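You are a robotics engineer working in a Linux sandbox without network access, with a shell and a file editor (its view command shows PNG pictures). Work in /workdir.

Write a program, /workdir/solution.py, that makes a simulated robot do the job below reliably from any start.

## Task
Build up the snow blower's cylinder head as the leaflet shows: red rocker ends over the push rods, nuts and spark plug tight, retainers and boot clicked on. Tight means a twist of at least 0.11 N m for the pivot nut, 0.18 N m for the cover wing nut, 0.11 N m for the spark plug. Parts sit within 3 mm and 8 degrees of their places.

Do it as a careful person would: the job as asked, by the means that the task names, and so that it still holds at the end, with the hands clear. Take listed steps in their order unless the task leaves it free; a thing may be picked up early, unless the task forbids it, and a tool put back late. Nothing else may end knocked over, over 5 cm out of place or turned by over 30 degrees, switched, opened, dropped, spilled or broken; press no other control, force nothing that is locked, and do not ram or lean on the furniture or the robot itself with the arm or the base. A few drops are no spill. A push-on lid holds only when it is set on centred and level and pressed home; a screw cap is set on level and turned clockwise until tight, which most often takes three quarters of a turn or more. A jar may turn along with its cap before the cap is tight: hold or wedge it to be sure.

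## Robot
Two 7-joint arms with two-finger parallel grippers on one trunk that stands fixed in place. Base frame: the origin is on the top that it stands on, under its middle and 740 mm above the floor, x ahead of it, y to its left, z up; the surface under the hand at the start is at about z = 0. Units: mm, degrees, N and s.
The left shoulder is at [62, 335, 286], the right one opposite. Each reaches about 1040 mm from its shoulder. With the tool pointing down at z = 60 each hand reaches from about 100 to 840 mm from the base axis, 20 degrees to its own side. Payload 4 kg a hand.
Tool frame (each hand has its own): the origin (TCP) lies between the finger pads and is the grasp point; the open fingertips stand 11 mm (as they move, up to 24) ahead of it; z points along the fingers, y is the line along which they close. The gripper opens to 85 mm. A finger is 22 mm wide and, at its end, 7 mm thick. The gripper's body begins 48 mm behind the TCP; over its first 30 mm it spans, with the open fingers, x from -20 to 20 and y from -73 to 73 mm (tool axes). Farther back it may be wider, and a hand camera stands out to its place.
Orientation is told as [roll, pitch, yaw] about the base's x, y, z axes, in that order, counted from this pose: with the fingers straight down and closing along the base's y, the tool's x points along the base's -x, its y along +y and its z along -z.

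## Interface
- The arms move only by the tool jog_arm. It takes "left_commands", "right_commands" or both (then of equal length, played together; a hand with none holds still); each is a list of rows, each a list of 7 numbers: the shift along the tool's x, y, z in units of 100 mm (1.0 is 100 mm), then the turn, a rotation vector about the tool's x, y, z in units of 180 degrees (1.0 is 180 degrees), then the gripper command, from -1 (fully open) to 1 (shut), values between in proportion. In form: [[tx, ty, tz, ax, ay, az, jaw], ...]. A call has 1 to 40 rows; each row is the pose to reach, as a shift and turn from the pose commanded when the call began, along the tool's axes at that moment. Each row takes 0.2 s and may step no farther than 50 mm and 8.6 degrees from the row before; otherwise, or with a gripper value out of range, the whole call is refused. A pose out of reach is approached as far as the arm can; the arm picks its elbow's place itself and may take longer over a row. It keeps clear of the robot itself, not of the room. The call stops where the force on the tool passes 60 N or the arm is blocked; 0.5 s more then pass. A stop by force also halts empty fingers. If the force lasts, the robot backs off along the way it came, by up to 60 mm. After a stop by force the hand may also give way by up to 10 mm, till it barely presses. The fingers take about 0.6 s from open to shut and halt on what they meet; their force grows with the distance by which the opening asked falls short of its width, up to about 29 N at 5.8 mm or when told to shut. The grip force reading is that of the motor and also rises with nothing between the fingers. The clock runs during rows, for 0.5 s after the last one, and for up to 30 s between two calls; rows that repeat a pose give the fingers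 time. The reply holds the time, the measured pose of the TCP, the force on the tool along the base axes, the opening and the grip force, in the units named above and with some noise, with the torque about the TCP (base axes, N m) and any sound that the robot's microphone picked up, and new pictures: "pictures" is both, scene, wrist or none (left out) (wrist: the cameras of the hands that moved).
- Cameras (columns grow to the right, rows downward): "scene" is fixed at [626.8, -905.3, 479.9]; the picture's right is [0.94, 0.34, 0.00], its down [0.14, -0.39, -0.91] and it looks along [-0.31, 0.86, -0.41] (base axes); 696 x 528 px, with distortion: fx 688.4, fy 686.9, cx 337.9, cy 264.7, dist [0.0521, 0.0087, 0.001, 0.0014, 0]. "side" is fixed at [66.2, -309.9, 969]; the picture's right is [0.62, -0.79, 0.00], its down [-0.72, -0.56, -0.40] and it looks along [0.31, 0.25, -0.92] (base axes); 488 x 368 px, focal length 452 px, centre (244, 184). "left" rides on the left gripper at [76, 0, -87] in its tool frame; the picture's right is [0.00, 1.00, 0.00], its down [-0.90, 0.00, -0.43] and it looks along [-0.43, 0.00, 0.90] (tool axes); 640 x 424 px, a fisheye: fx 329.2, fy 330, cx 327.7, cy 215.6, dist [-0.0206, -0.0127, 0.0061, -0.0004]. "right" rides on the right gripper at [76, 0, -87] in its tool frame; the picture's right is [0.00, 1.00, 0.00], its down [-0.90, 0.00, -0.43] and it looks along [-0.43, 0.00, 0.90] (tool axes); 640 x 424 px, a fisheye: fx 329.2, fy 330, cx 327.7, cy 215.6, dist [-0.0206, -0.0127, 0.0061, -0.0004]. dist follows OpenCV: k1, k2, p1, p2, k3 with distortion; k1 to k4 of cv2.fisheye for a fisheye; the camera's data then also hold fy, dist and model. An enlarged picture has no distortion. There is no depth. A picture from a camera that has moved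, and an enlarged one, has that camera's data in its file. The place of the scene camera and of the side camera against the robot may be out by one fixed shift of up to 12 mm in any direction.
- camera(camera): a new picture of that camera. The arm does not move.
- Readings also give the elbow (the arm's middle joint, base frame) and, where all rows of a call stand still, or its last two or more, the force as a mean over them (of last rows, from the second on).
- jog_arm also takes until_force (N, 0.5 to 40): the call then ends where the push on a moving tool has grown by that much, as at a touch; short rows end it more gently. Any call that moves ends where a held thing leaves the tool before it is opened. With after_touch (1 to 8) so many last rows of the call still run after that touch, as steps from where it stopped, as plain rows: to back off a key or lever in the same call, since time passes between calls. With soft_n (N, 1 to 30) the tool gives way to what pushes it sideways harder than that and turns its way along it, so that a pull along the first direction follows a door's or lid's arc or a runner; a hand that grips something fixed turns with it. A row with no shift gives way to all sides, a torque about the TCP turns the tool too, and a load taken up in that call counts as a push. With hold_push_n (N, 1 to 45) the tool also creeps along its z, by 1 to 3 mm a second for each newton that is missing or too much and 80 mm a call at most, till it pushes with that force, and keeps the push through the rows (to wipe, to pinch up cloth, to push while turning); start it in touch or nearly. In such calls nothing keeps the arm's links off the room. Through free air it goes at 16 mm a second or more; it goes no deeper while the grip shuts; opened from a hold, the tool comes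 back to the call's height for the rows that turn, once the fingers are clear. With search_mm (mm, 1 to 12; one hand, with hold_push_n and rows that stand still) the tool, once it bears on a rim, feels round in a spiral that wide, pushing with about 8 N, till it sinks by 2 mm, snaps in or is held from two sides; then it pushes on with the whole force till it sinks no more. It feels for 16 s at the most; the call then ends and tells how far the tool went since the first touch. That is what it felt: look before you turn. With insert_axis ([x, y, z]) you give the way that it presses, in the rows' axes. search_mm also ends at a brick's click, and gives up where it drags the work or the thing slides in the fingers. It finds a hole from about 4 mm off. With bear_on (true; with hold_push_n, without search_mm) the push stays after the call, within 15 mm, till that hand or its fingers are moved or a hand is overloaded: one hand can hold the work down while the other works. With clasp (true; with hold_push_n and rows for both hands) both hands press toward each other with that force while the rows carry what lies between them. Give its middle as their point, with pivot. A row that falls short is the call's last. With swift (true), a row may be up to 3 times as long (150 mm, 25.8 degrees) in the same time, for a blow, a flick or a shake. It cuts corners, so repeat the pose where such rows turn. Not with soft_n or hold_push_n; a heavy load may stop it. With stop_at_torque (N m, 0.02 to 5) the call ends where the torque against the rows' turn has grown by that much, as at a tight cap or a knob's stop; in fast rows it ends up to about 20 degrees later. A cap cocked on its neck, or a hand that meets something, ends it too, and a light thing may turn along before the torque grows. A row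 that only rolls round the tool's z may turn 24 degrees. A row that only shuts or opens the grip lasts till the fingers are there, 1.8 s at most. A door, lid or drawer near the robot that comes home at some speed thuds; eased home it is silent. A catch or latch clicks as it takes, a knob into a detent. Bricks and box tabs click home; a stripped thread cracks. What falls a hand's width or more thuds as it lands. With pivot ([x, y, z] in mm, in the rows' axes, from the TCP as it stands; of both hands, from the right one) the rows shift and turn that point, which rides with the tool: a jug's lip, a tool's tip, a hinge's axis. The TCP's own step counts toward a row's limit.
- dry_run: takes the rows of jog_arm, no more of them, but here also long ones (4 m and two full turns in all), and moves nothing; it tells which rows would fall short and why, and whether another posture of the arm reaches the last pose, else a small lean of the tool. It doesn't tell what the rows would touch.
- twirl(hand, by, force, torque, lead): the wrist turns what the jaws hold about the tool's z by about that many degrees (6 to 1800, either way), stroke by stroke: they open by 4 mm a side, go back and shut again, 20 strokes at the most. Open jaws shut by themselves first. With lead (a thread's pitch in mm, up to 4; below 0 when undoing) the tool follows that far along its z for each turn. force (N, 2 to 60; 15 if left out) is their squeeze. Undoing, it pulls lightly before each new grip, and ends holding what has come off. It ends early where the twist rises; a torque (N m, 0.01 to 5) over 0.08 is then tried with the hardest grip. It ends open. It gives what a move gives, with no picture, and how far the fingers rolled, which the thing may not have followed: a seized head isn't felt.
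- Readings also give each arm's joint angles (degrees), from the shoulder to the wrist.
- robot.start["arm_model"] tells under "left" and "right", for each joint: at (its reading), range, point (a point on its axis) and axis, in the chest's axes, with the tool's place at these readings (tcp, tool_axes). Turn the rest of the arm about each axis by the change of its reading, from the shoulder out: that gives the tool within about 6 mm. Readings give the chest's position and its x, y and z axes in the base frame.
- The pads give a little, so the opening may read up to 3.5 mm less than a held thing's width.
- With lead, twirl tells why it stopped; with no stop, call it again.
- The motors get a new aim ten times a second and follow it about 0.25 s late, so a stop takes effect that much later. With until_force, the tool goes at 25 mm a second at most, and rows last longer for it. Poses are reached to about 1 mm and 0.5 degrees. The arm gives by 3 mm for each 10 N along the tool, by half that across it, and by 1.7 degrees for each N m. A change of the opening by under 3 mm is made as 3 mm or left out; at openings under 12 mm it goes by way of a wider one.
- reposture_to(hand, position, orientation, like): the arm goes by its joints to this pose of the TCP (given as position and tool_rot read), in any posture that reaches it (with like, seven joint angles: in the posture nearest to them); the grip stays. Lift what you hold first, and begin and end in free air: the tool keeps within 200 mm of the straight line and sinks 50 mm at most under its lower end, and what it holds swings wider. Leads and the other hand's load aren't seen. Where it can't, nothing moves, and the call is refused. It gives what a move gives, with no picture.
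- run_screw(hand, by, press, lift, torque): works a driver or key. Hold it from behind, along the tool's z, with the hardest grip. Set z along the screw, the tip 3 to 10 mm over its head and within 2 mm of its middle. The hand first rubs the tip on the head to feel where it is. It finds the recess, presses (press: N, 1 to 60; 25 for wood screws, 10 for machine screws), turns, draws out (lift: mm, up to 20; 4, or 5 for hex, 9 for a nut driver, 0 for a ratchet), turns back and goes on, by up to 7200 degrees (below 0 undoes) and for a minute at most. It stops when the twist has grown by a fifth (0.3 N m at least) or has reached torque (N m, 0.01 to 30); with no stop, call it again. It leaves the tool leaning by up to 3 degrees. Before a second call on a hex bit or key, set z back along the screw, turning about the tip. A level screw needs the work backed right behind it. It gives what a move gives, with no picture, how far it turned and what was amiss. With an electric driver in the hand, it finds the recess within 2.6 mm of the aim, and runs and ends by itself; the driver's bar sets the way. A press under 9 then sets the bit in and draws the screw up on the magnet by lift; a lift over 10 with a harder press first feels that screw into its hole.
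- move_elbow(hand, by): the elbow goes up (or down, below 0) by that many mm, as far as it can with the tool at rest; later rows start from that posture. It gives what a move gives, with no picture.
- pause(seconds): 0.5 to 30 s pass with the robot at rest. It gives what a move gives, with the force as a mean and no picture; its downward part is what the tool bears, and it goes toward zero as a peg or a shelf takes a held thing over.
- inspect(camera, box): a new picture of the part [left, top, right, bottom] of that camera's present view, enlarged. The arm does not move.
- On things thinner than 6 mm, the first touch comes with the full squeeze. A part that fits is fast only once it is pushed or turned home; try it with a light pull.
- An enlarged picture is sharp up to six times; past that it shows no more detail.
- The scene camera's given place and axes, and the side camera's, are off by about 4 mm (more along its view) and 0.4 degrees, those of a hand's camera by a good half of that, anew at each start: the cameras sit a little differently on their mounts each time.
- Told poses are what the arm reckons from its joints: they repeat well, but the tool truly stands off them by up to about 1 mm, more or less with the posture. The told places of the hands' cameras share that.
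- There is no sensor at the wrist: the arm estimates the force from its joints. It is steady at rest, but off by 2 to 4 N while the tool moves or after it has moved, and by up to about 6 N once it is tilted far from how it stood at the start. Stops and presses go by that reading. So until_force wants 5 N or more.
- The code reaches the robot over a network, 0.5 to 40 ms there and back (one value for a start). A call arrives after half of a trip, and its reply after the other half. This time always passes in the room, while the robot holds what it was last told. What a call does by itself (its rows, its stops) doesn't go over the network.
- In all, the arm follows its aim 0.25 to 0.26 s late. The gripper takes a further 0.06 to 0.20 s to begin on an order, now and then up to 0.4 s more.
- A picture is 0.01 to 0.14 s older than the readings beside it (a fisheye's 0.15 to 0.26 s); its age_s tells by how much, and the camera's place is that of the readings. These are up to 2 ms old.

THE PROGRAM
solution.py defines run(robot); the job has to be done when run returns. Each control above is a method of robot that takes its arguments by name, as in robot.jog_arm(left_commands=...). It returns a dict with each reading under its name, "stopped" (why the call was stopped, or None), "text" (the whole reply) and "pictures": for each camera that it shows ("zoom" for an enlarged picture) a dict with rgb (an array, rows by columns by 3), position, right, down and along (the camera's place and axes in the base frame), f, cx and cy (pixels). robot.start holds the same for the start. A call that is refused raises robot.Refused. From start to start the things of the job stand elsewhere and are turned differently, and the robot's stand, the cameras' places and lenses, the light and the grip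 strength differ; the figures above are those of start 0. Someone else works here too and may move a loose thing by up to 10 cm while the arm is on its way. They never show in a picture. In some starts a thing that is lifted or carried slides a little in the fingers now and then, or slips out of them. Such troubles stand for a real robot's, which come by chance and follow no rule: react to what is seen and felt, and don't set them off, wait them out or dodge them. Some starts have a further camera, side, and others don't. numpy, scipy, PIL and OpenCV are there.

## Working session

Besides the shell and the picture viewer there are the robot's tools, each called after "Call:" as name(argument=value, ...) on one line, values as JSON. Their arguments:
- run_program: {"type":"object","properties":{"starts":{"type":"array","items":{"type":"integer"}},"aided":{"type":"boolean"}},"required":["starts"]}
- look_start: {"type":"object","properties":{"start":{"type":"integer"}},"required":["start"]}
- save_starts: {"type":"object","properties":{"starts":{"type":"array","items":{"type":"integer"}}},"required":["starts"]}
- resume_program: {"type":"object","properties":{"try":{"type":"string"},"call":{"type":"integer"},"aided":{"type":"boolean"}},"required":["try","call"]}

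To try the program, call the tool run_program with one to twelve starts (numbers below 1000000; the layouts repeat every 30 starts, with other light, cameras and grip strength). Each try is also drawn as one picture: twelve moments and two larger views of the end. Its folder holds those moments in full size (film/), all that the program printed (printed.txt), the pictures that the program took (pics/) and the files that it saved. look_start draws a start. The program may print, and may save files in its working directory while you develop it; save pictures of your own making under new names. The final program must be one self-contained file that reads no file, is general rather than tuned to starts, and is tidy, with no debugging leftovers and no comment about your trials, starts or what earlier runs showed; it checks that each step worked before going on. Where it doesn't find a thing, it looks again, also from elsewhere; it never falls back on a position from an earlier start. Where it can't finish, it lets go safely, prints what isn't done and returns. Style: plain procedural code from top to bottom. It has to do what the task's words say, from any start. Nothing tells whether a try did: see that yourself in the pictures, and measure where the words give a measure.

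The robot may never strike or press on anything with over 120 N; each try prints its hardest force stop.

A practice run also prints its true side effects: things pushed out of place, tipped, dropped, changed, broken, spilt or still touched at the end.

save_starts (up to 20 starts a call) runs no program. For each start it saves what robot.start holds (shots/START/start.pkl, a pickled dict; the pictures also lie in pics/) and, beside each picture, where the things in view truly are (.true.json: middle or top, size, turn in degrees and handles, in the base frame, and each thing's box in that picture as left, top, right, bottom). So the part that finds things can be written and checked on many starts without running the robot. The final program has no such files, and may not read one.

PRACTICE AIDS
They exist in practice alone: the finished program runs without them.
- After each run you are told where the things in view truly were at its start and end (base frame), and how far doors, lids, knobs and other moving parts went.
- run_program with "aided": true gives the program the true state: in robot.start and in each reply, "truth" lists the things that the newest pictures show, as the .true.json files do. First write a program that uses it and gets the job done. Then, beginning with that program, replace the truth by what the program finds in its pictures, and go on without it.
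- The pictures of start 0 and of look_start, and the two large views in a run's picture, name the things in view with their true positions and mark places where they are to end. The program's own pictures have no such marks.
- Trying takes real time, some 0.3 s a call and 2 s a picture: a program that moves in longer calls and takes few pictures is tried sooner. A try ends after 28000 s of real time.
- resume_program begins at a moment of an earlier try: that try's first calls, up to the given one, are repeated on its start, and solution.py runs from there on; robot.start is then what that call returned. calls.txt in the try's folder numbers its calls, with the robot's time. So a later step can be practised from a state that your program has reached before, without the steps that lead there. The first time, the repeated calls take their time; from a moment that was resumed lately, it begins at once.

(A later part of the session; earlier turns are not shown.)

Call:
run_program(starts=[32,33,35,37,38,39,44,47,49,54,55,59])

```text
start 32: the program ran to its end; ended at 1357 s after 772 calls; force stops 0; side effects: none; picture: runs/022_start32/film.png
truly, at the start (base frame, mm): cylinder head middle [441.0, -149.0, 72.0], turned -135.0 degrees; valve spring middle [107.0, -40.0, 11.0], turned -72.0 degrees; push rod middle [187.0, 110.0, 45.0], turned -45.0 degrees; rocker arm middle [201.0, 48.0, 19.0], turned -45.0 degrees; valve spring middle [221.0, -82.0, 23.0], turned 56.0 degrees; push rod middle [301.0, -4.0, 45.0], turned -45.0 degrees; rocker arm middle [292.0, 54.0, 16.0], turned 173.0 degrees; valve cover middle [582.0, -368.0, 52.0], turned -43.0 degrees; spring retainer middle [234.0, -2.0, 16.0], turned -128.0 degrees; pivot nut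 middle [168.0, 90.0, 19.0], turned -49.0 degrees; spring retainer middle [205.0, -129.0, 4.0], turned 26.0 degrees; pivot nut middle [293.0, -35.0, 19.0], turned 129.0 degrees; cover wing nut middle [525.0, -299.0, 21.0], turned -156.0 degrees; spark plug middle [564.0, -203.0, 9.0], turned 74.0 degrees; plug boot middle [431.0, -449.0, 10.0], turned -137.0 degrees; parts board middle [547.0, -335.0, 12.0], turned -43.0 degrees
truly, at the end (base frame, mm): cylinder head middle [441.0, -149.0, 72.0], turned -135.0 degrees; valve spring middle [453.0, -94.0, 63.0], turned -45.0 degrees; push rod middle [462.0, -171.0, 53.0], turned -164.0 degrees; rocker arm middle [441.0, -149.0, 93.0], turned -135.0 degrees; valve spring middle [420.0, -128.0, 63.0], turned -51.0 degrees; push rod middle [496.0, -136.0, 53.0], turned -103.0 degrees; rocker arm middle [474.0, -115.0, 93.0], turned -135.0 degrees; valve cover middle [457.0, -131.0, 92.0], turned 46.0 degrees; spring retainer middle [419.0, -128.0, 78.0], turned 130.0 degrees; pivot nut middle [474.0, -115.0, 104.0], turned -102.0 degrees; spring retainer middle [453.0, -94.0, 78.0], turned -72.0 degrees; pivot nut middle [441.0, -149.0, 104.0], turned 98.0 degrees; cover wing nut middle [458.0, -132.0, 140.0], turned -90.0 degrees; spark plug middle [394.0, -196.0, 74.0], turned 180.0 degrees; plug boot middle [394.0, -196.0, 94.0], turned 40.0 degrees; parts board middle [547.0, -335.0, 12.0], turned -43.0 degrees
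The cylinder head is built up.
real 2766 cpu 67 views 182 troubles 2

start 33: the program ran to its end; ended at 1491 s after 829 calls; force stops 0; side effects: none; picture: runs/022_start33/film.png
truly, at the start (base frame, mm): cylinder head middle [398.0, -135.0, 72.0], turned -151.0 degrees; valve spring middle [153.0, -88.0, 11.0], turned 108.0 degrees; push rod middle [187.0, 110.0, 45.0], turned -45.0 degrees; rocker arm middle [109.0, 69.0, 16.0], turned 96.0 degrees; valve spring middle [117.0, -42.0, 11.0], turned -125.0 degrees; push rod middle [301.0, -4.0, 45.0], turned -45.0 degrees; rocker arm middle [263.0, 6.0, 19.0], turned 130.0 degrees; valve cover middle [575.0, -363.0, 52.0], turned -45.0 degrees; spring retainer middle [257.0, 54.0, 16.0], turned -39.0 degrees; pivot nut middle [237.0, 109.0, 8.0], turned 144.0 degrees; spring retainer middle [214.0, -90.0, 16.0], turned -45.0 degrees; pivot nut middle [257.0, -47.0, 19.0], turned -45.0 degrees; cover wing nut middle [481.0, -403.0, 9.0], turned 119.0 degrees; spark plug middle [530.0, -198.0, 22.0], turned -12.0 degrees; plug boot middle [501.0, -311.0, 22.0], turned -131.0 degrees; parts board middle [541.0, -329.0, 12.0], turned -45.0 degrees
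truly, at the end (base frame, mm): cylinder head middle [398.0, -134.0, 72.0], turned -151.0 degrees; valve spring middle [384.0, -108.0, 63.0], turned 23.0 degrees; push rod middle [413.0, -160.0, 53.0], turned 0.0 degrees; rocker arm middle [399.0, -135.0, 93.0], turned -152.0 degrees; valve spring middle [426.0, -85.0, 63.0], turned -135.0 degrees; push rod middle [455.0, -137.0, 53.0], turned -149.0 degrees; rocker arm middle [440.0, -111.0, 93.0], turned -153.0 degrees; valve cover middle [419.0, -123.0, 92.0], turned 29.0 degrees; spring retainer middle [426.0, -85.0, 78.0], turned 40.0 degrees; pivot nut middle [440.0, -111.0, 104.0], turned 128.0 degrees; spring retainer middle [384.0, -108.0, 78.0], turned -154.0 degrees; pivot nut middle [398.0, -134.0, 104.0], turned -87.0 degrees; cover wing nut middle [419.0, -123.0, 140.0], turned 75.0 degrees; spark plug middle [340.0, -166.0, 74.0], turned -91.0 degrees; plug boot middle [340.0, -166.0, 94.0], turned -70.0 degrees; parts board middle [541.0, -329.0, 12.0], turned -45.0 degrees
The cylinder head is built up.
real 2965 cpu 74 views 178 troubles 0

start 35: the program ran to its end; ended at 161 s after 81 calls; force stops 0; side effects: none; picture: runs/022_start35/film.png
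truly, at the start (base frame, mm): cylinder head middle [354.0, -170.0, 72.0], turned -45.0 degrees; valve spring middle [116.0, -42.0, 11.0], turned 138.0 degrees; push rod middle [187.0, 110.0, 45.0], turned -45.0 degrees; rocker arm middle [201.0, 48.0, 19.0], turned -45.0 degrees; valve spring middle [154.0, -100.0, 10.0], turned 139.0 degrees; push rod middle [301.0, -4.0, 45.0], turned -45.0 degrees; rocker arm middle [239.0, 10.0, 19.0], turned -45.0 degrees; valve cover middle [579.0, -382.0, 52.0], turned -56.0 degrees; spring retainer middle [101.0, 23.0, 16.0], turned -45.0 degrees; pivot nut middle [257.0, 90.0, 7.0], turned 87.0 degrees; spring retainer middle [214.0, -90.0, 16.0], turned -45.0 degrees; pivot nut middle [257.0, -47.0, 19.0], turned -45.0 degrees; cover wing nut middle [463.0, -359.0, 21.0], turned 121.0 degrees; spark plug middle [438.0, -288.0, 22.0], turned 77.0 degrees; plug boot middle [482.0, -426.0, 20.0], turned -137.0 degrees; parts board middle [552.0, -342.0, 12.0], turned -56.0 degrees
truly, at the end (base frame, mm): cylinder head middle [354.0, -170.0, 72.0], turned -45.0 degrees; valve spring middle [116.0, -42.0, 11.0], turned 138.0 degrees; push rod middle [187.0, 110.0, 45.0], turned -45.0 degrees; rocker arm middle [201.0, 48.0, 19.0], turned -45.0 degrees; valve spring middle [142.0, -144.0, 11.0], turned 105.0 degrees; push rod middle [301.0, -4.0, 45.0], turned -45.0 degrees; rocker arm middle [239.0, 10.0, 19.0], turned -45.0 degrees; valve cover middle [579.0, -382.0, 52.0], turned -56.0 degrees; spring retainer middle [101.0, 23.0, 16.0], turned -45.0 degrees; pivot nut middle [257.0, 90.0, 7.0], turned 87.0 degrees; spring retainer middle [214.0, -90.0, 16.0], turned -45.0 degrees; pivot nut middle [257.0, -47.0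, 19.0], turned -45.0 degrees; cover wing nut middle [463.0, -359.0, 21.0], turned 121.0 degrees; spark plug middle [438.0, -288.0, 22.0], turned 77.0 degrees; plug boot middle [482.0, -426.0, 20.0], turned -137.0 degrees; parts board middle [202.0, 11.0, 16.0], turned -45.0 degrees
Not finished: the right hand was stopped on its way. Still to be fitted: spring, spring, retainer, retainer, rod, rod, rocker, rocker, nut, nut, plug, cover, wing nut, boot.
The hand could not be drawn back: the right hand was stopped on its way.
real 271 cpu 23 views 19 troubles 8

start 37: the program ran to its end; ended at 3272 s after 1566 calls; force stops 0; side effects: none; picture: runs/022_start37/film.png
truly, at the start (base frame, mm): cylinder head middle [353.0, -203.0, 72.0], turned -129.0 degrees; valve spring middle [139.0, -14.0, 23.0], turned -45.0 degrees; push rod middle [187.0, 110.0, 45.0], turned -45.0 degrees; rocker arm middle [201.0, 48.0, 19.0], turned -45.0 degrees; valve spring middle [133.0, -80.0, 10.0], turned 139.0 degrees; push rod middle [301.0, -4.0, 45.0], turned -45.0 degrees; rocker arm middle [239.0, 10.0, 19.0], turned -45.0 degrees; valve cover middle [559.0, -402.0, 52.0], turned 62.0 degrees; spring retainer middle [95.0, 12.0, 16.0], turned -161.0 degrees; pivot nut middle [176.0, 139.0, 7.0], turned 41.0 degrees; spring retainer middle [116.0, 51.0, 16.0], turned 85.0 degrees; pivot nut middle [166.0, 67.0, 19.0], turned 175.0 degrees; cover wing nut middle [460.0, -345.0, 21.0], turned 0.0 degrees; spark plug middle [553.0, -268.0, 22.0], turned -11.0 degrees; plug boot middle [516.0, -296.0, 22.0], turned -176.0 degrees; parts board middle [541.0, -329.0, 12.0], turned -45.0 degrees
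truly, at the end (base frame, mm): cylinder head middle [365.0, -198.0, 72.0], turned -133.0 degrees; valve spring middle [342.0, -177.0, 63.0], turned -126.0 degrees; push rod middle [387.0, -217.0, 53.0], turned 165.0 degrees; rocker arm middle [398.0, -163.0, 93.0], turned -134.0 degrees; valve spring middle [376.0, -142.0, 63.0], turned -76.0 degrees; push rod middle [420.0, -183.0, 53.0], turned -133.0 degrees; rocker arm middle [366.0, -198.0, 93.0], turned -133.0 degrees; valve cover middle [380.0, -180.0, 92.0], turned 47.0 degrees; spring retainer middle [376.0, -142.0, 78.0], turned -55.0 degrees; pivot nut middle [365.0, -198.0, 104.0], turned -73.0 degrees; spring retainer middle [343.0, -177.0, 78.0], turned -23.0 degrees; pivot nut middle [398.0, -162.0, 104.0], turned 102.0 degrees; cover wing nut middle [381.0, -180.0, 143.0], turned -20.0 degrees; spark plug middle [320.0, -246.0, 74.0], turned -88.0 degrees; plug boot middle [515.0, -296.0, 22.0], turned -147.0 degrees; parts board middle [541.0, -329.0, 12.0], turned -45.0 degrees
Not finished: no wing nut was found. Still to be fitted: wing nut, boot.
real 5098 cpu 202 views 486 troubles 9

start 38: the program ran to its end; ended at 327 s after 224 calls; force stops 0; side effects: none; picture: runs/022_start38/film.png
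truly, at the start (base frame, mm): cylinder head middle [317.0, -76.0, 72.0], turned -109.0 degrees; valve spring middle [68.0, 57.0, 23.0], turned -45.0 degrees; push rod middle [117.0, 180.0, 45.0], turned -45.0 degrees; rocker arm middle [182.0, 16.0, 19.0], turned -134.0 degrees; valve spring middle [106.0, 18.0, 23.0], turned -45.0 degrees; push rod middle [230.0, 67.0, 45.0], turned -45.0 degrees; rocker arm middle [165.0, 113.0, 19.0], turned -27.0 degrees; valve cover middle [525.0, -305.0, 52.0], turned -52.0 degrees; spring retainer middle [1.0, 83.0, 11.0], turned 68.0 degrees; pivot nut middle [235.0, 121.0, 8.0], turned -46.0 degrees; spring retainer middle [38.0, 165.0, 4.0], turned -58.0 degrees; pivot nut middle [199.0, 60.0, 19.0], turned -45.0 degrees; cover wing nut middle [441.0, -248.0, 21.0], turned 126.0 degrees; spark plug middle [553.0, -208.0, 22.0], turned 92.0 degrees; plug boot middle [432.0, -316.0, 22.0], turned 171.0 degrees; leaflet middle [567.0, 21.0, 133.0], turned -47.0 degrees
truly, at the end (base frame, mm): cylinder head middle [317.0, -76.0, 72.0], turned -108.0 degrees; valve spring middle [289.0, -67.0, 63.0], turned -109.0 degrees; push rod middle [117.0, 180.0, 45.0], turned -45.0 degrees; rocker arm middle [182.0, 16.0, 19.0], turned -134.0 degrees; valve spring middle [304.0, -21.0, 63.0], turned 69.0 degrees; push rod middle [230.0, 67.0, 45.0], turned -45.0 degrees; rocker arm middle [165.0, 113.0, 19.0], turned -27.0 degrees; valve cover middle [525.0, -305.0, 52.0], turned -52.0 degrees; spring retainer middle [1.0, 83.0, 11.0], turned 68.0 degrees; pivot nut middle [235.0, 121.0, 8.0], turned -46.0 degrees; spring retainer middle [289.0, -67.0, 78.0], turned -180.0 degrees; pivot nut middle [199.0, 60.0, 19.0], turned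 -45.0 degrees; cover wing nut middle [441.0, -248.0, 21.0], turned 126.0 degrees; spark plug middle [553.0, -208.0, 22.0], turned 92.0 degrees; plug boot middle [432.0, -316.0, 22.0], turned 171.0 degrees; parts board middle [496.0, -267.0, 12.0], turned -52.0 degrees
Not finished: the retainer did not click on. Still to be fitted: retainer, retainer, rod, rod, rocker, rocker, nut, nut, plug, cover, wing nut, boot.
real 758 cpu 28 views 69 troubles 8

start 39: the program ran to its end; ended at 1476 s after 870 calls; force stops 0; side effects: none; picture: runs/022_start39/film.png
truly, at the start (base frame, mm): cylinder head middle [336.0, -183.0, 72.0], turned -46.0 degrees; valve spring middle [139.0, -78.0, 11.0], turned -171.0 degrees; push rod middle [187.0, 110.0, 45.0], turned -45.0 degrees; rocker arm middle [201.0, 48.0, 19.0], turned -45.0 degrees; valve spring middle [177.0, -52.0, 23.0], turned -45.0 degrees; push rod middle [301.0, -4.0, 45.0], turned -45.0 degrees; rocker arm middle [239.0, 10.0, 19.0], turned -45.0 degrees; valve cover middle [549.0, -385.0, 52.0], turned -127.0 degrees; spring retainer middle [97.0, 6.0, 16.0], turned -51.0 degrees; pivot nut middle [136.0, 74.0, 19.0], turned -85.0 degrees; spring retainer middle [214.0, -90.0, 16.0], turned -45.0 degrees; pivot nut middle [257.0, -47.0, 19.0], turned -45.0 degrees; cover wing nut middle [450.0, -323.0, 21.0], turned -45.0 degrees; spark plug middle [467.0, -235.0, 22.0], turned -55.0 degrees; plug boot middle [432.0, -369.0, 10.0], turned -123.0 degrees; parts board middle [541.0, -329.0, 12.0], turned -45.0 degrees
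truly, at the end (base frame, mm): cylinder head middle [335.0, -186.0, 72.0], turned -47.0 degrees; valve spring middle [313.0, -206.0, 63.0], turned -156.0 degrees; push rod middle [357.0, -166.0, 53.0], turned -93.0 degrees; rocker arm middle [303.0, -151.0, 93.0], turned -49.0 degrees; valve spring middle [281.0, -172.0, 63.0], turned -80.0 degrees; push rod middle [324.0, -131.0, 53.0], turned -21.0 degrees; rocker arm middle [336.0, -186.0, 93.0], turned -48.0 degrees; valve cover middle [319.0, -168.0, 92.0], turned -48.0 degrees; spring retainer middle [280.0, -172.0, 78.0], turned -33.0 degrees; pivot nut middle [335.0, -186.0, 104.0], turned 135.0 degrees; spring retainer middle [313.0, -207.0, 78.0], turned -53.0 degrees; pivot nut middle [302.0, -151.0, 104.0], turned -119.0 degrees; cover wing nut middle [319.0, -169.0, 140.0], turned -97.0 degrees; spark plug middle [380.0, -235.0, 74.0], turned -106.0 degrees; plug boot middle [380.0, -235.0, 94.0], turned 128.0 degrees; parts board middle [541.0, -329.0, 12.0], turned -45.0 degrees
The cylinder head is built up.
real 2964 cpu 70 views 195 troubles 4

start 44: the program ran to its end; ended at 1413 s after 811 calls; force stops 0; side effects: none; picture: runs/022_start44/film.png
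truly, at the start (base frame, mm): cylinder head middle [267.0, -99.0, 72.0], turned -41.0 degrees; valve spring middle [113.0, 42.0, 23.0], turned -158.0 degrees; push rod middle [117.0, 180.0, 45.0], turned -45.0 degrees; rocker arm middle [130.0, 119.0, 19.0], turned -45.0 degrees; valve spring middle [89.0, 11.0, 23.0], turned 111.0 degrees; push rod middle [230.0, 67.0, 45.0], turned -45.0 degrees; rocker arm middle [168.0, 81.0, 19.0], turned -45.0 degrees; valve cover middle [410.0, -352.0, 48.0], turned -142.0 degrees; spring retainer middle [30.0, 94.0, 16.0], turned -45.0 degrees; pivot nut middle [91.0, 153.0, 19.0], turned -112.0 degrees; spring retainer middle [237.0, 108.0, 10.0], turned 98.0 degrees; pivot nut middle [202.0, 55.0, 19.0], turned 97.0 degrees; cover wing nut middle [380.0, -252.0, 21.0], turned -45.0 degrees; spark plug middle [468.0, -102.0, 9.0], turned 6.0 degrees; plug boot middle [422.0, -210.0, 32.0], turned -45.0 degrees; leaflet middle [599.0, -15.0, 133.0], turned -41.0 degrees
truly, at the end (base frame, mm): cylinder head middle [269.0, -107.0, 72.0], turned -39.0 degrees; valve spring middle [213.0, -100.0, 63.0], turned -2.0 degrees; push rod middle [288.0, -83.0, 53.0], turned -70.0 degrees; rocker arm middle [269.0, -106.0, 93.0], turned -39.0 degrees; valve spring middle [249.0, -130.0, 63.0], turned -165.0 degrees; push rod middle [251.0, -54.0, 53.0], turned -67.0 degrees; rocker arm middle [232.0, -76.0, 93.0], turned -40.0 degrees; valve cover middle [250.0, -91.0, 92.0], turned 141.0 degrees; spring retainer middle [250.0, -130.0, 78.0], turned -91.0 degrees; pivot nut middle [232.0, -77.0, 104.0], turned -81.0 degrees; spring retainer middle [213.0, -100.0, 78.0], turned 158.0 degrees; pivot nut middle [269.0, -107.0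, 104.0], turned -15.0 degrees; cover wing nut middle [250.0, -92.0, 140.0], turned -79.0 degrees; spark plug middle [320.0, -148.0, 74.0], turned 81.0 degrees; plug boot middle [320.0, -148.0, 94.0], turned -58.0 degrees; parts board middle [470.0, -258.0, 12.0], turned -45.0 degrees
The cylinder head is built up.
real 2809 cpu 77 views 189 troubles 4

start 47: the program ran to its end; ended at 1635 s after 889 calls; force stops 0; side effects: none; picture: runs/022_start47/film.png
truly, at the start (base frame, mm): cylinder head middle [210.0, -31.0, 72.0], turned 5.0 degrees; valve spring middle [228.0, 257.0, 23.0], turned 27.0 degrees; push rod middle [360.0, 295.0, 45.0], turned -90.0 degrees; rocker arm middle [326.0, 242.0, 19.0], turned -90.0 degrees; valve spring middle [192.0, 197.0, 10.0], turned -93.0 degrees; push rod middle [360.0, 135.0, 45.0], turned -90.0 degrees; rocker arm middle [377.0, 203.0, 19.0], turned -94.0 degrees; valve cover middle [300.0, -313.0, 52.0], turned -90.0 degrees; spring retainer middle [251.0, 324.0, 10.0], turned 140.0 degrees; pivot nut middle [298.0, 295.0, 19.0], turned -90.0 degrees; spring retainer middle [238.0, 135.0, 16.0], turned -90.0 degrees; pivot nut middle [335.0, 102.0, 8.0], turned 180.0 degrees; cover wing nut middle [222.0, -208.0, 21.0], turned -40.0 degrees; spark plug middle [299.0, -169.0, 22.0], turned -99.0 degrees; plug boot middle [189.0, -276.0, 10.0], turned -158.0 degrees; leaflet middle [533.0, -158.0, 133.0], turned -97.0 degrees
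truly, at the end (base frame, mm): cylinder head middle [206.0, -31.0, 72.0], turned 4.0 degrees; valve spring middle [161.0, -64.0, 63.0], turned -27.0 degrees; push rod middle [205.0, -2.0, 53.0], turned -139.0 degrees; rocker arm middle [159.0, -34.0, 93.0], turned 3.0 degrees; valve spring middle [209.0, -61.0, 63.0], turned -163.0 degrees; push rod middle [157.0, -5.0, 53.0], turned -132.0 degrees; rocker arm middle [207.0, -31.0, 93.0], turned 3.0 degrees; valve cover middle [183.0, -33.0, 92.0], turned 5.0 degrees; spring retainer middle [161.0, -65.0, 78.0], turned -49.0 degrees; pivot nut middle [206.0, -31.0, 104.0], turned -169.0 degrees; spring retainer middle [209.0, -61.0, 78.0], turned -70.0 degrees; pivot nut middle [159.0, -35.0, 104.0], turned -85.0 degrees; cover wing nut middle [183.0, -33.0, 140.0], turned -2.0 degrees; spark plug middle [272.0, -26.0, 74.0], turned 50.0 degrees; plug boot middle [272.0, -26.0, 94.0], turned 12.0 degrees; parts board middle [300.0, 215.0, 16.0], turned -90.0 degrees
The cylinder head is built up.
real 3015 cpu 90 views 187 troubles 0

start 49: the program ran to its end; ended at 2559 s after 1298 calls; force stops 0; side effects: none; picture: runs/022_start49/film.png
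truly, at the start (base frame, mm): cylinder head middle [361.0, -231.0, 72.0], turned -44.0 degrees; valve spring middle [123.0, -124.0, 11.0], turned 59.0 degrees; push rod middle [187.0, 39.0, 45.0], turned -45.0 degrees; rocker arm middle [91.0, -38.0, 19.0], turned -73.0 degrees; valve spring middle [180.0, -88.0, 23.0], turned 161.0 degrees; push rod middle [301.0, -74.0, 45.0], turned -45.0 degrees; rocker arm middle [195.0, -186.0, 16.0], turned 92.0 degrees; valve cover middle [575.0, -433.0, 52.0], turned -45.0 degrees; spring retainer middle [270.0, 3.0, 10.0], turned 141.0 degrees; pivot nut middle [144.0, -5.0, 19.0], turned -45.0 degrees; spring retainer middle [283.0, -117.0, 16.0], turned 108.0 degrees; pivot nut middle [334.0, -60.0, 7.0], turned -9.0 degrees; cover wing nut middle [506.0, -510.0, 10.0], turned -145.0 degrees; spark plug middle [514.0, -280.0, 22.0], turned -152.0 degrees; plug boot middle [475.0, -506.0, 10.0], turned -99.0 degrees; parts board middle [541.0, -400.0, 12.0], turned -45.0 degrees
truly, at the end (base frame, mm): cylinder head middle [358.0, -236.0, 72.0], turned -43.0 degrees; valve spring middle [303.0, -225.0, 63.0], turned -148.0 degrees; push rod middle [378.0, -214.0, 53.0], turned -129.0 degrees; rocker arm middle [359.0, -236.0, 93.0], turned -44.0 degrees; valve spring middle [338.0, -257.0, 63.0], turned -172.0 degrees; push rod middle [344.0, -181.0, 53.0], turned -119.0 degrees; rocker arm middle [323.0, -203.0, 93.0], turned -44.0 degrees; valve cover middle [341.0, -219.0, 92.0], turned -43.0 degrees; spring retainer middle [302.0, -225.0, 78.0], turned 135.0 degrees; pivot nut middle [358.0, -236.0, 104.0], turned -49.0 degrees; spring retainer middle [338.0, -258.0, 78.0], turned 62.0 degrees; pivot nut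 middle [323.0, -203.0, 104.0], turned 46.0 degrees; cover wing nut middle [340.0, -220.0, 144.0], turned -109.0 degrees; spark plug middle [406.0, -281.0, 74.0], turned -88.0 degrees; plug boot middle [475.0, -507.0, 10.0], turned -98.0 degrees; parts board middle [202.0, -60.0, 16.0], turned -45.0 degrees
Not finished: it found no way there; nothing moved. Still to be fitted: wing nut, boot.
The hand could not be drawn back: it found no way there; nothing moved.
real 4083 cpu 144 views 371 troubles 11

start 54: the program ran to its end; ended at 1618 s after 884 calls; force stops 0; side effects: none; picture: runs/022_start54/film.png
truly, at the start (base frame, mm): cylinder head middle [270.0, -110.0, 72.0], turned -150.0 degrees; valve spring middle [64.0, 77.0, 23.0], turned 148.0 degrees; push rod middle [117.0, 180.0, 45.0], turned -45.0 degrees; rocker arm middle [130.0, 119.0, 19.0], turned -45.0 degrees; valve spring middle [82.0, 14.0, 23.0], turned 100.0 degrees; push rod middle [230.0, 67.0, 45.0], turned -45.0 degrees; rocker arm middle [168.0, 81.0, 19.0], turned -45.0 degrees; valve cover middle [490.0, -339.0, 52.0], turned 61.0 degrees; spring retainer middle [30.0, 94.0, 16.0], turned -45.0 degrees; pivot nut middle [61.0, 182.0, 8.0], turned -135.0 degrees; spring retainer middle [144.0, -19.0, 16.0], turned -45.0 degrees; pivot nut middle [186.0, 23.0, 19.0], turned -45.0 degrees; cover wing nut middle [362.0, -307.0, 9.0], turned -61.0 degrees; spark plug middle [342.0, -261.0, 14.0], turned 177.0 degrees; plug boot middle [428.0, -237.0, 22.0], turned 40.0 degrees; parts board middle [470.0, -258.0, 12.0], turned -45.0 degrees
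truly, at the end (base frame, mm): cylinder head middle [269.0, -97.0, 72.0], turned -146.0 degrees; valve spring middle [252.0, -72.0, 63.0], turned 18.0 degrees; push rod middle [285.0, -122.0, 53.0], turned -17.0 degrees; rocker arm middle [269.0, -98.0, 93.0], turned -146.0 degrees; valve spring middle [291.0, -45.0, 63.0], turned 142.0 degrees; push rod middle [325.0, -96.0, 53.0], turned 10.0 degrees; rocker arm middle [309.0, -71.0, 93.0], turned -146.0 degrees; valve cover middle [289.0, -83.0, 92.0], turned -146.0 degrees; spring retainer middle [291.0, -45.0, 78.0], turned -12.0 degrees; pivot nut middle [308.0, -70.0, 104.0], turned -141.0 degrees; spring retainer middle [252.0, -72.0, 78.0], turned -26.0 degrees; pivot nut middle [269.0, -97.0, 104.0], turned -103.0 degrees; cover wing nut middle [288.0, -84.0, 140.0], turned -79.0 degrees; spark plug middle [214.0, -134.0, 74.0], turned -40.0 degrees; plug boot middle [214.0, -134.0, 94.0], turned -55.0 degrees; parts board middle [470.0, -258.0, 12.0], turned -45.0 degrees
The cylinder head is built up.
real 2979 cpu 83 views 198 troubles 2

start 55: the program ran to its end; ended at 1477 s after 867 calls; force stops 0; side effects: none; picture: runs/022_start55/film.png
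truly, at the start (base frame, mm): cylinder head middle [397.0, -124.0, 72.0], turned -129.0 degrees; valve spring middle [136.0, -63.0, 11.0], turned 52.0 degrees; push rod middle [187.0, 110.0, 45.0], turned -45.0 degrees; rocker arm middle [201.0, 48.0, 19.0], turned -45.0 degrees; valve spring middle [177.0, -109.0, 11.0], turned -166.0 degrees; push rod middle [301.0, -4.0, 45.0], turned -45.0 degrees; rocker arm middle [239.0, 10.0, 19.0], turned -45.0 degrees; valve cover middle [578.0, -375.0, 52.0], turned 142.0 degrees; spring retainer middle [91.0, -8.0, 11.0], turned -77.0 degrees; pivot nut middle [144.0, 87.0, 19.0], turned 61.0 degrees; spring retainer middle [214.0, -90.0, 16.0], turned -45.0 degrees; pivot nut middle [262.0, -63.0, 19.0], turned -154.0 degrees; cover wing nut middle [467.0, -409.0, 9.0], turned 16.0 degrees; spark plug middle [453.0, -249.0, 15.0], turned 172.0 degrees; plug boot middle [473.0, -309.0, 22.0], turned 131.0 degrees; parts board middle [541.0, -329.0, 12.0], turned -45.0 degrees
truly, at the end (base frame, mm): cylinder head middle [398.0, -128.0, 72.0], turned -131.0 degrees; valve spring middle [407.0, -72.0, 63.0], turned 139.0 degrees; push rod middle [420.0, -147.0, 53.0], turned -59.0 degrees; rocker arm middle [399.0, -128.0, 93.0], turned -132.0 degrees; valve spring middle [376.0, -108.0, 63.0], turned 135.0 degrees; push rod middle [452.0, -112.0, 53.0], turned -3.0 degrees; rocker arm middle [429.0, -92.0, 93.0], turned -132.0 degrees; valve cover middle [415.0, -109.0, 92.0], turned -131.0 degrees; spring retainer middle [407.0, -72.0, 78.0], turned 3.0 degrees; pivot nut middle [430.0, -92.0, 104.0], turned -17.0 degrees; spring retainer middle [375.0, -108.0, 78.0], turned -136.0 degrees; pivot nut middle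 [398.0, -128.0, 104.0], turned 166.0 degrees; cover wing nut middle [414.0, -110.0, 140.0], turned -1.0 degrees; spark plug middle [354.0, -177.0, 74.0], turned -161.0 degrees; plug boot middle [354.0, -177.0, 94.0], turned -64.0 degrees; parts board middle [541.0, -329.0, 12.0], turned -45.0 degrees
The cylinder head is built up.
real 2945 cpu 66 views 183 troubles 1

start 59: the program ran to its end; ended at 3798 s after 1783 calls; force stops 0; side effects: none; picture: runs/022_start59/film.png
truly, at the start (base frame, mm): cylinder head middle [354.0, -170.0, 72.0], turned -45.0 degrees; valve spring middle [211.0, -11.0, 23.0], turned 81.0 degrees; push rod middle [187.0, 110.0, 45.0], turned -45.0 degrees; rocker arm middle [243.0, 50.0, 19.0], turned 173.0 degrees; valve spring middle [125.0, -28.0, 23.0], turned 103.0 degrees; push rod middle [301.0, -4.0, 45.0], turned -45.0 degrees; rocker arm middle [196.0, -112.0, 17.0], turned -86.0 degrees; valve cover middle [585.0, -369.0, 52.0], turned -43.0 degrees; spring retainer middle [169.0, 90.0, 16.0], turned -43.0 degrees; pivot nut middle [128.0, 25.0, 19.0], turned 153.0 degrees; spring retainer middle [329.0, -20.0, 4.0], turned 47.0 degrees; pivot nut middle [264.0, -31.0, 19.0], turned 174.0 degrees; cover wing nut middle [478.0, -306.0, 21.0], turned -105.0 degrees; spark plug middle [533.0, -218.0, 22.0], turned -9.0 degrees; plug boot middle [440.0, -467.0, 10.0], turned -128.0 degrees; leaflet middle [651.0, -88.0, 133.0], turned -47.0 degrees
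truly, at the end (base frame, mm): cylinder head middle [351.0, -175.0, 72.0], turned -43.0 degrees; valve spring middle [330.0, -196.0, 63.0], turned 59.0 degrees; push rod middle [371.0, -153.0, 53.0], turned -115.0 degrees; rocker arm middle [316.0, -142.0, 93.0], turned -44.0 degrees; valve spring middle [295.0, -164.0, 63.0], turned 91.0 degrees; push rod middle [336.0, -120.0, 53.0], turned -60.0 degrees; rocker arm middle [351.0, -175.0, 93.0], turned -44.0 degrees; valve cover middle [333.0, -157.0, 92.0], turned -43.0 degrees; spring retainer middle [330.0, -197.0, 78.0], turned -41.0 degrees; pivot nut middle [351.0, -175.0, 104.0], turned 114.0 degrees; spring retainer middle [295.0, -164.0, 78.0], turned -54.0 degrees; pivot nut middle [315.0, -142.0, 104.0], turned 167.0 degrees; cover wing nut middle [333.0, -158.0, 140.0], turned -78.0 degrees; spark plug middle [399.0, -219.0, 74.0], turned -58.0 degrees; plug boot middle [440.0, -467.0, 10.0], turned -128.0 degrees; parts board middle [550.0, -337.0, 12.0], turned -43.0 degrees
Not finished: no wing nut was found. Still to be fitted: wing nut, boot.
real 5578 cpu 228 views 541 troubles 12
```

```bash
cd /workdir; cat tmp/lg.sh; for k in 32 33 35 37 38 39 44 47 49 54 55 59; do echo "== $k"; grep -E "TROUBLE|SHUNNED|leant|=====STEP" runs/022_start$k/log.txt | awk '/STEP/{s=$2" "$3; next}{print s": "substr($0,1,110)}' | uniq -c | head -14; done
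```

```text
#!/bin/bash
# compact log: only notes and calls with remarks
grep -v "inspect -> " $1/log.txt | awk '!/^#/ || /\[\x27/' | sed -E "s/ q \[[^]]*\]//; s/ T \[[^]]*\]//; s/ r \[[^]]*\]//" | cut -c1-${2:-230}
== 32
      1 0 spring: TROUBLE the spring is not seen under the hand
      1 1 spring: TROUBLE the spring is not where it was seen
== 33
== 35
      8 0 spring: TROUBLE the right hand was stopped on its way
== 37
      1 9 nut: TROUBLE the nut does not go down its thread
      1 12 wing: TROUBLE the cylinder head is not where it was seen
      1 12 wing: TROUBLE the wing nut is not on its seat
      6 12 wing: TROUBLE no wing nut was found
== 38
      8 2 retainer: TROUBLE the retainer did not click on
== 39
      1 8 nut: TROUBLE the nut is not seen under the hand
      1 9 nut: TROUBLE the nut is not where it was seen
      1 12 wing: TROUBLE the wing nut does not go down its thread
      1 13 boot: TROUBLE the boot has slid too far in the fingers
== 44
      1 7 rocker: TROUBLE the rocker is not where it was seen
      2 11 cover: TROUBLE it found no way there; nothing moved
      1 12 wing: TROUBLE the wing nut does not go down its thread
== 47
== 49
      1 8 nut: TROUBLE the nut does not go down its thread
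      2 9 nut: TROUBLE the nut does not go down its thread
      1 12 wing: TROUBLE the wing nut is not on its seat
      3 12 wing: TROUBLE no wing nut was found
      4 12 wing: TROUBLE it found no way there; nothing moved
== 54
      2 12 wing: TROUBLE the cylinder head is not where it was seen
== 55
      1 9 nut: TROUBLE the nut does not go down its thread
== 59
      2 2 retainer: TROUBLE the retainer was not picked up
      1 8 nut: TROUBLE the nut does not go down its thread
      1 9 nut: TROUBLE the nut does not go down its thread
      1 12 wing: TROUBLE the wing nut is not on its seat
      7 12 wing: TROUBLE no wing nut was found
```

```bash
cd /workdir; grep -n -B12 -A3 -m1 TROUBLE runs/022_start35/log.txt | cut -c1-420; echo; tail -4 runs/022_start35/log.txt | cut -c1-500
```

```text
99-#54 reposture_to right {'position': [138.7, -125.4, 205.1], 'like': [100.71957080370932, 5.536837682551686, 0.0, 129.61888289499035, 24.84554053012103, 62.53105171550647, -103.59812512761107], 'orientation': [15.899999999999991, 21.5, -164.79999999999998]} t 125.2 p [138.6, -125.3, 205.0] r [16.0, 21.2, -164.7] F [-1.1, -0.5, 1.3] T [0.07, -0.2, -0.17] g 19.5 36.9 q [101, 6, 1, 129, 25, 62, -103] 
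100-#55 jog_arm right {'right_commands': 12} t 128.2 p [128.7, -142.9, 66.1] r [0.2, 46.1, 178.8] F [1.4, 0.2, 1.8] T [-0.06, 0.07, -0.29] g 19.5 36.6 q [143, 44, 19, 145, 47, 31, -174] 
101-#56 inspect -> v019 0 spring
102-in hand 0.76 [-0.54 -0.02 -0.48 -0.11  2.27 -0.69]
103-#57 jog_arm right {'right_commands': 3} t 129.5 p [128.2, -142.6, 31.8] r [-0.4, 46.2, 178.3] F [0.2, 1.7, 0.4] T [-0.32, -0.07, -0.52] g 19.5 37.5 q [147, 54, 25, 144, 46, 22, -176] 
104-#58 jog_arm right {'right_commands': 4, 'until_force': 6} t 130.8 p [128.5, -143.6, 25.7] r [-0.4, 46.2, 178.9] F [-1.2, 1.3, -0.2] T [-0.17, -0.18, -0.46] g 19.5 36.8 q [150, 56, 28, 145, 42, 18, -172] 
105-#59 jog_arm right {'right_commands': 1} t 131.7 p [128.5, -143.6, 25.6] r [-0.4, 46.2, 178.9] F [-1.2, 1.2, -0.2] T [-0.16, -0.19, -0.46] g 32.0 0.0 q [150, 56, 28, 145, 42, 18, -172] 
106-#60 jog_arm right {'right_commands': 4} t 133.1 p [128.5, -142.8, 76.0] r [0.3, 46.0, 179.4] F [-1.4, -0.1, 1.4] T [-0.08, -0.23, -0.29] g 32.0 0.1 q [141, 42, 16, 145, 48, 34, -175] 
107-#61 jog_arm right {'right_commands': 3} t 135.2 p [129.1, -143.2, 148.7] r [0.3, 46.1, 179.3] F [-0.3, -0.6, -0.4] T [0.05, -0.14, -0.14] g 32.0 0.0 q [141, 24, 16, 143, 39, 51, -161] 
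108-straighten right [ 139.   24.   13.  143.   39.   52. -161.]
109-#62 reposture_to right {'position': [129.1, -143.2, 148.7], 'like': [128.8339616819363, 24.36091866473337, 0.0, 142.45574306768484, 42.226154031538755, 55.27808931876811, -167.42972586523467], 'orientation': [0.30000000000000676, 46.10000000000001, 179.3]} t 136.6 p [129.2, -143.2, 148.7] r [0.3, 46.2, 179.3] F [-1.5, -0.6, 0.8] T [0.08, -0.15, -0.15] g 32.0 0.1 q [128, 24, 0, 142, 43, 56, -168] 
110-#63 jog_arm right {'right_commands': 15} t 138.9 p [168.9, -174.3, 199.5] r [11.2, 39.6, -164.2] F [-0.1, 2.5, 2.5] T [-0.38, 0.11, -0.55] g 32.0 0.1 q [77, 7, -46, 145, 42, 65, -143] ['right hand out of reach, approached as far as the arm can: row 6 (row 6: joint 4 at its end (1 is at the shoulder); short by 10.0 mm and 1.0 degrees)']
111:TROUBLE the right hand was stopped on its way
112-#64 jog_arm right {'right_commands': 3} t 140.0 p [168.5, -173.9, 199.6] r [11.0, 39.7, -164.2] F [0.5, 1.8, 0.2] T [-0.31, -0.03, -0.47] g 32.0 0.0 q [78, 7, -46, 145, 42, 65, -143] 
113-#65 jog_arm right {'right_commands': 35} t 141.0 p [170.4, -175.8, 200.4] r [10.8, 39.2, -164.3] F [1.0, 1.5, 0.9] T [-0.32, 0.06, -0.49] g 32.0 0.0 q [65, 8, -58, 145, 43, 66, -143] ['right hand out of reach, approached as far as the arm can: row 1 (row 1: joint 4 at its end (1 is at the shoulder); short by 9.0 mm and 1.0 degrees)']
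114-TROUBLE the right hand was stopped on its way

TROUBLE the right hand was stopped on its way
straighten right [  24.  -16.  -69.  145.   31.   48. -101.]
#80 reposture_to right {'position': [188.7, -187.8, 212.4], 'like': [111.79757342703859, -4.2199174651983435, 0.0, 146.38215998313316, 39.14131226093058, 61.876551118229635, -125.9122161580791], 'orientation': [11.099999999999996, 36.20000000000001, -164.1]} t 159.8 p [188.2, -187.7, 212.7] r [11.0, 36.1, -164.1] F [-0.2, 0.2, 0.6] T [0.09, -0.1, -0.28] g 32.0 0.1 q [50, -6, -54, 145, 38, 57, -118] 
#81 jog_arm right {'right_commands': 5} t 161.1 p [192.7, -193.4, 216.5] r [11.3, 35.4, -164.1] F [-0.8, 2.0, 0.5] T [-0.33, -0.24, -0.48] g 32.0 0.1 q [22, -22, -63, 145, 25, 46, -89] ['right hand out of reach, approached as far as the arm can: row 2 (row 2: joint 4 at its end (1 is at the shoulder); short by 10.0 mm and 1.0 degrees)']
```

```bash
cd /workdir; awk '/STEP 2/{f=1} f' runs/022_start38/log.txt | grep -v "inspect ->" | sed -E "s/ q \[[^]]*\]//; s/ T \[[^]]*\]//; s/'right_commands'/n/; s/jog_arm right//" | awk '/line up/{g=1} g' | head -36 | cut -c1-260; echo; grep -h -E "^press" runs/022_start{32,33,37,39,44,47,49,54,55,59}/log.txt | cut -c1-80 | head -50
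```

```text
line up 5.3 0.4
#102  {n: 3} t 176.3 p [289.2, -66.8, 114.9] r [0.0, 0.0, 176.3] F [-0.4, 0.8, 0.7] g 21.8 28.8 
#103  {n: 8, 'until_force': 7} t 178.5 p [289.1, -67.0, 101.7] r [0.5, 0.1, 176.3] F [-1.2, -0.2, 5.8] g 21.8 29.1 
landed -0.64
#104  {n: 1} t 179.8 p [289.0, -67.1, 101.6] r [0.5, 0.0, 176.3] F [-0.7, 0.5, 1.2] g 33.7 0.0 
#105  {n: 3} t 181.0 p [289.2, -67.1, 135.3] r [0.4, 0.1, 176.4] F [-1.3, 0.7, 0.1] g 33.7 0.1 
head 0.61 [-0.67 -0.86  0.    0.    0.    0.01]
on seat retainer 1 0.66 [-0.49  0.56  1.16] 0.1 -30
#108  {n: 7} t 183.4 p [288.0, -67.6, 136.2] r [0.2, 0.2, 175.8] F [-1.3, 0.2, 0.3] g 9.6 0.0 
#109  {n: 1} t 184.1 p [288.1, -67.6, 136.4] r [0.2, 0.2, 175.8] F [-1.3, 0.2, 0.3] g 9.6 0.0 
#110  {n: 3} t 185.2 p [288.3, -67.6, 112.6] r [0.2, -0.3, 175.8] F [-1.0, 0.7, 1.3] g 9.6 0.1 
#111  {n: 11} t 188.0 p [289.3, -67.3, 105.9] r [-0.2, -0.2, 175.8] F [-2.8, -2.2, 15.3] g 10.0 1.2 
press 6 [-2.8 -2.2 15.3] []
#112  {n: 8} t 190.1 p [289.3, -67.1, 105.9] r [-0.2, 0.2, 175.7] F [-3.3, -3.9, 31.3] g 10.0 0.1 
press 8.5 [-3.3 -3.9 31.3] []
#113  {n: 9} t 192.4 p [289.3, -67.7, 105.9] r [0.1, 0.1, 175.6] F [-6.1, -9.7, 57.6] g 8.1 11.0 
press 11 [-6.1 -9.7 57.6] []
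#114  {n: 3} t 193.6 p [288.1, -68.6, 114.2] r [0.2, 0.0, 175.6] F [-0.5, -1.1, -0.5] g 10.0 0.4 ['stopped in row 3 (right hand): the held thing left the tool; the commanded pose is now the measured one']
#115  {n: 1} t 194.5 p [288.2, -68.6, 114.0] r [0.2, 0.0, 175.6] F [-0.5, -1.1, -0.5] g 35.9 0.1 
head 0.61 [0.41 0.85 0.   0.   0.   0.08]
on seat retainer 1 0.66 [0.18 0.52 1.57] 0.2 -30
TROUBLE the retainer did not click on
#118  {n: 3} t 195.9 p [288.2, -68.5, 114.0] r [0.2, 0.0, 175.6] F [-0.4, -1.1, -0.6] g 35.9 0.1 
#119  {n: 4} t 197.3 p [287.7, -68.4, 185.4] r [0.1, 0.0, 175.6] F [0.6, -0.4, 0.3] g 35.9 0.1 
#120  {n: 8} t 199.6 p [289.3, -67.5, 139.4] r [0.3, 0.0, -159.2] F [-1.4, 0.5, 0.2] g 30.0 0.2 
head 0.62 [0.16 0.24 0.   0.   0.   0.03]
on seat retainer 1 0.62 [0.04 0.44 1.87] 0.1 -29
#123  {n: 7} t 202.0 p [289.1, -66.3, 136.3] r [-0.1, -0.3, -159.2] F [-0.1, 0.6, -0.5] g 10.0 0.0 
#124  {n: 1} t 202.8 p [289.1, -66.2, 136.4] r [-0.1, -0.2, -159.2] F [-0.1, 0.6, -0.5] g 10.0 0.1 
#125  {n: 3} t 203.9 p [289.3, -67.0, 112.8] r [-0.2, 0.0, -159.8] F [-0.2, 0.5, -0.2] g 10.0 0.0 
#126  {n: 11} t 206.6 p [289.8, -66.5, 105.7] r [-0.1, 0.1, -159.8] F [-1.6, -0.7, 12.6] g 7.8 0.1 
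press 6 [-1.6 -0.7 12.6] []
#127  {n: 8} t 208.8 p [289.6, -66.1, 105.6] r [0.0, 0.2, -159.8] F [-2.7, -3.2, 31.2] g 8.1 0.0 
press 8.5 [-2.7 -3.2 31.2] []
#128  {n: 9} t 211.1 p [289.7, -65.6, 105.5] r [0.1, 0.1, -159.4] F [-6.5, -6.2, 54.8] g 8.9 1.5 
press 11 [-6.5 -6.2 54.8] []

press 6 [-1.4 -1.4 14.8] []
press 8.5 [-5.3 -1.6 36.6] ['heard: snap']
press 6 [-1.4 -3.3 13.4] []
press 8.5 [-0.9 -2.2 28.6] ['heard: snap']
press 6 [-2.6 -0.9 12.8] ['heard: snap']
press 6 [-1.6 -1.7 14.6] ['heard: snap']
press 6 [-2.9 -0.3 14.2] []
press 8.5 [-2.8 -0.8 28.8] ['heard: snap']
press 6 [-2.4 -0.5 15.1] ['heard: snap']
press 6 [-2.1 -4.  18.9] ['heard: snap']
press 6 [-3.5 -2.7 16.6] ['heard: snap']
press 6 [-2.2 -2.3 17.7] ['heard: snap']
press 6 [-1.6 -2.3 17.7] ['heard: snap']
press 6 [-0.3 -1.4 15.8] ['heard: snap']
press 6 [-2.2 -2.6 18.3] ['heard: snap']
press 6 [-1.5 -3.  20.4] ['heard: snap']
press 6 [-1.9 -0.7 15.9] ['heard: snap']
press 6 [-0.4 -2.2 15.1] ['heard: snap']
press 6 [-2.   2.2 17.4] []
press 8.5 [-2.4  8.1 38. ] ['heard: snap']
press 6 [-3.2  3.3 18.8] []
press 8.5 [-6.2  4.7 37.5] ['heard: snap']
press 6 [-1.   2.9 12.4] []
press 8.5 [-2.4  4.3 21.3] ['heard: snap']
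press 6 [-1.8  4.7 11.9] []
press 8.5 [-2.   5.2 24.4] ['heard: snap']
press 6 [-3.6  2.8 17.3] []
press 8.5 [-4.3  8.3 32.6] ['heard: snap']
press 6 [-4.4 -1.8 18.2] ['heard: snap']
press 6 [-4.9 -3.4 21.4] ['heard: snap']
press 6 [-2.1 -3.4 14.7] ['heard: snap']
press 6 [-3.1  3.6 12.7] []
press 8.5 [-5.1  6.1 27.2] ['heard: snap']
press 6 [-1.7 -1.2 15.7] []
press 8.5 [-6.2 -4.2 35.2] ['heard: snap']
press 6 [-3.2 -0.1 16.7] ['heard: snap']
press 6 [-2.2 -1.1 19.3] ['heard: snap']
```

```bash
cd /workdir; grep -c heard runs/022_start38/log.txt; grep heard runs/022_start38/log.txt | cut -c1-60; for k in 32 33 37 39 44 47 49 54 55 59 38; do echo "== $k"; awk '/STEP 2/{f=1} /STEP 4/{f=0} f' runs/022_start$k/log.txt | grep -E -B1 "^press|^on seat|^landed" | grep -E "^press|^on seat|^landed|jog_arm" | sed -E "s/.* p \[[^,]*,[^,]*, ([^]]*)\].*/z\1/; s/on seat retainer . [0-9.]* \[.* ([-0-9.]+) *\].*/S\1/; s/press [0-9.]* \[.* ([-0-9.]+) *\] \[(.*)\]/F\1\2/; s/'heard: snap'/!/" | tr '\n' ' ' | cut -c1-330; echo; done
```

```text
0
== 32
z101.2 landed 0.97 S3.08 z107.6 F14.8 z106.8 F36.6! S1.94 z102.6 landed 0.8 S3.07 z107.6 F13.4 z106.5 F28.6! S1.79 

== 33
z101.5 landed 1.06 S3.86 z106.7 F14.6! S2.21 z102.5 landed 0.8 S2.69 z107.6 F14.2 z106.7 F28.8! S1.75 

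== 37
z103.6 landed 1.1 S2.92 z106.7 F18.9! S2.02 z103.0 landed 0.87 S2.91 z106.7 F16.6! S1.7 

== 39
z102.2 landed 0.71 S2.4 z106.8 F17.7! S2.02 z102.5 landed 1.18 S1.76 z106.6 F17.7! S1.93 

== 44
z102.7 landed 0.87 S2.67 z106.8 F18.3! S1.94 z103.6 landed 1.03 S1.98 z106.8 F20.4! S1.41 

== 47
z101.5 landed 0.77 S2.87 z106.4 F15.1! S1.76 z101.5 landed 0.64 S2.43 z107.6 F17.4 z106.8 F38.! S1.54 

== 49
z102.6 landed 0.62 S1.78 z108.1 F12.4 z107.0 F21.3! S1.47 z101.7 landed 0.29 S1.91 z108.0 F11.9 z106.9 F24.4! S1.28 

== 54
z101.8 landed 1.17 S2.91 z107.5 F17.3 z106.7 F32.6! S1.97 z102.2 landed 1.13 S3.04 z107.2 F18.2! S1.88 

== 55
z102.0 landed 0.83 S2.62 z106.5 F14.7! S1.89 z101.6 landed 0.84 S2.41 z107.6 F12.7 z106.7 F27.2! S1.86 

== 59
z102.9 landed 0.67 S2.64 z106.7 F16.7! S1.86 z103.5 landed 1.11 S3.24 z106.5 F19.3! S1.64 

== 38
z101.7 landed -0.64 S1.16 z105.9 F15.3 z105.9 F31.3 z105.9 F57.6 S1.57 S1.87 z105.7 F12.6 z105.6 F31.2 z105.5 F54.8 S1.7 S1.89 z105.7 F12.6 z105.7 F31.4 z105.7 F55. S1.63 S1.99 z105.7 F13.5 z105.7 F32.2 z105.6 F55.7 S1.58 S1.7 z105.6 F13.1 z105.5 F31.9 z105.5 F55.3 S1.44 S2.09 z105.9 F12.5 z105.7 F28.6 z105.6 F54.2 S1.66 S1.84 z
```

```bash
cd /workdir; grep -l "did not click" runs/*/log.txt; ls runs/022_start38 | grep -v -E "^(v|o)[0-9]" ; awk '/STEP 2/{f=1} f' runs/022_start38/log.txt | grep -E "inspect|PLAN|examine|in hand|on seat|standoff|gap" | head -24 | cut -c1-200; cat tmp/mont.py
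```

```text
runs/022_start38/log.txt
calls.txt
cp_0.pkl
cp_1.pkl
cp_2.pkl
film
film.png
log.txt
pics
printed.txt
solution.py
#86 inspect -> v032 2 retainer
#88 inspect -> v033 2 retainer
examine retainer 1 0.8 (array([ 39.3 , 164.29,   4.01]), array([0., 0., 1.]))
PLAN retainer 1 ('right', 1, array([-0.71,  0.71,  0.  ,  0.  ,  0.71,  0.71,  0.  ,  0.  ,  0.  ,  0.  , -1.  , 22.76]), np.float64(2.5), 4.0)
#90 inspect -> v034 2 retainer
standoff 0.64 [-0.42 -0.11  0.56  0.01  0.09 -0.02]
gap 21.8 22
#98 inspect -> v035 2 retainer
#100 inspect -> v036 2 retainer
in hand 0.68 [ 0.29 -0.04 -0.79  0.17  0.21  0.11]
#101 inspect -> v037 2 retainer
#106 inspect -> v038 2 retainer
#107 inspect -> v039 2 retainer
on seat retainer 1 0.66 [-0.49  0.56  1.16] 0.1 -30
#116 inspect -> v040 2 retainer
#117 inspect -> v041 2 retainer
on seat retainer 1 0.66 [0.18 0.52 1.57] 0.2 -30
#121 inspect -> v042 2 retainer
#122 inspect -> v043 2 retainer
on seat retainer 1 0.62 [0.04 0.44 1.87] 0.1 -29
#131 inspect -> v044 2 retainer
#132 inspect -> v045 2 retainer
on seat retainer 1 0.74 [-0.13  0.11  1.7 ] 0.1 -30
#136 inspect -> v046 2 retainer
import sys, cv2, numpy as np
def mont(files, out, cols=3, scale=1.0, labels=None):
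    ims=[cv2.imread(f) if isinstance(f,str) else f for f in files]
    ims=[cv2.resize(i,None,fx=scale,fy=scale,interpolation=cv2.INTER_AREA if scale<1 else cv2.INTER_CUBIC) if scale!=1 else i.copy() for i in ims]
    h=max(i.shape[0] for i in ims); w=max(i.shape[1] for i in ims)
    rows=(len(ims)+cols-1)//cols
    M=np.zeros((rows*h,cols*w,3),np.uint8)
    for k,i in enumerate(ims):
        if labels: cv2.putText(i,str(labels[k]),(4,16),0,0.55,(0,0,0),3); cv2.putText(i,str(labels[k]),(4,16),0,0.55,(0,255,255),1)
        M[(k//cols)*h:(k//cols)*h+i.shape[0],(k%cols)*w:(k%cols)*w+i.shape[1]]=i
    cv2.imwrite(out,M)
if __name__=='__main__':
    import os
    mont(sys.argv[4:],sys.argv[1],int(sys.argv[2]),float(sys.argv[3]),[os.path.basename(f)[:-4] for f in sys.argv[4:]])
```

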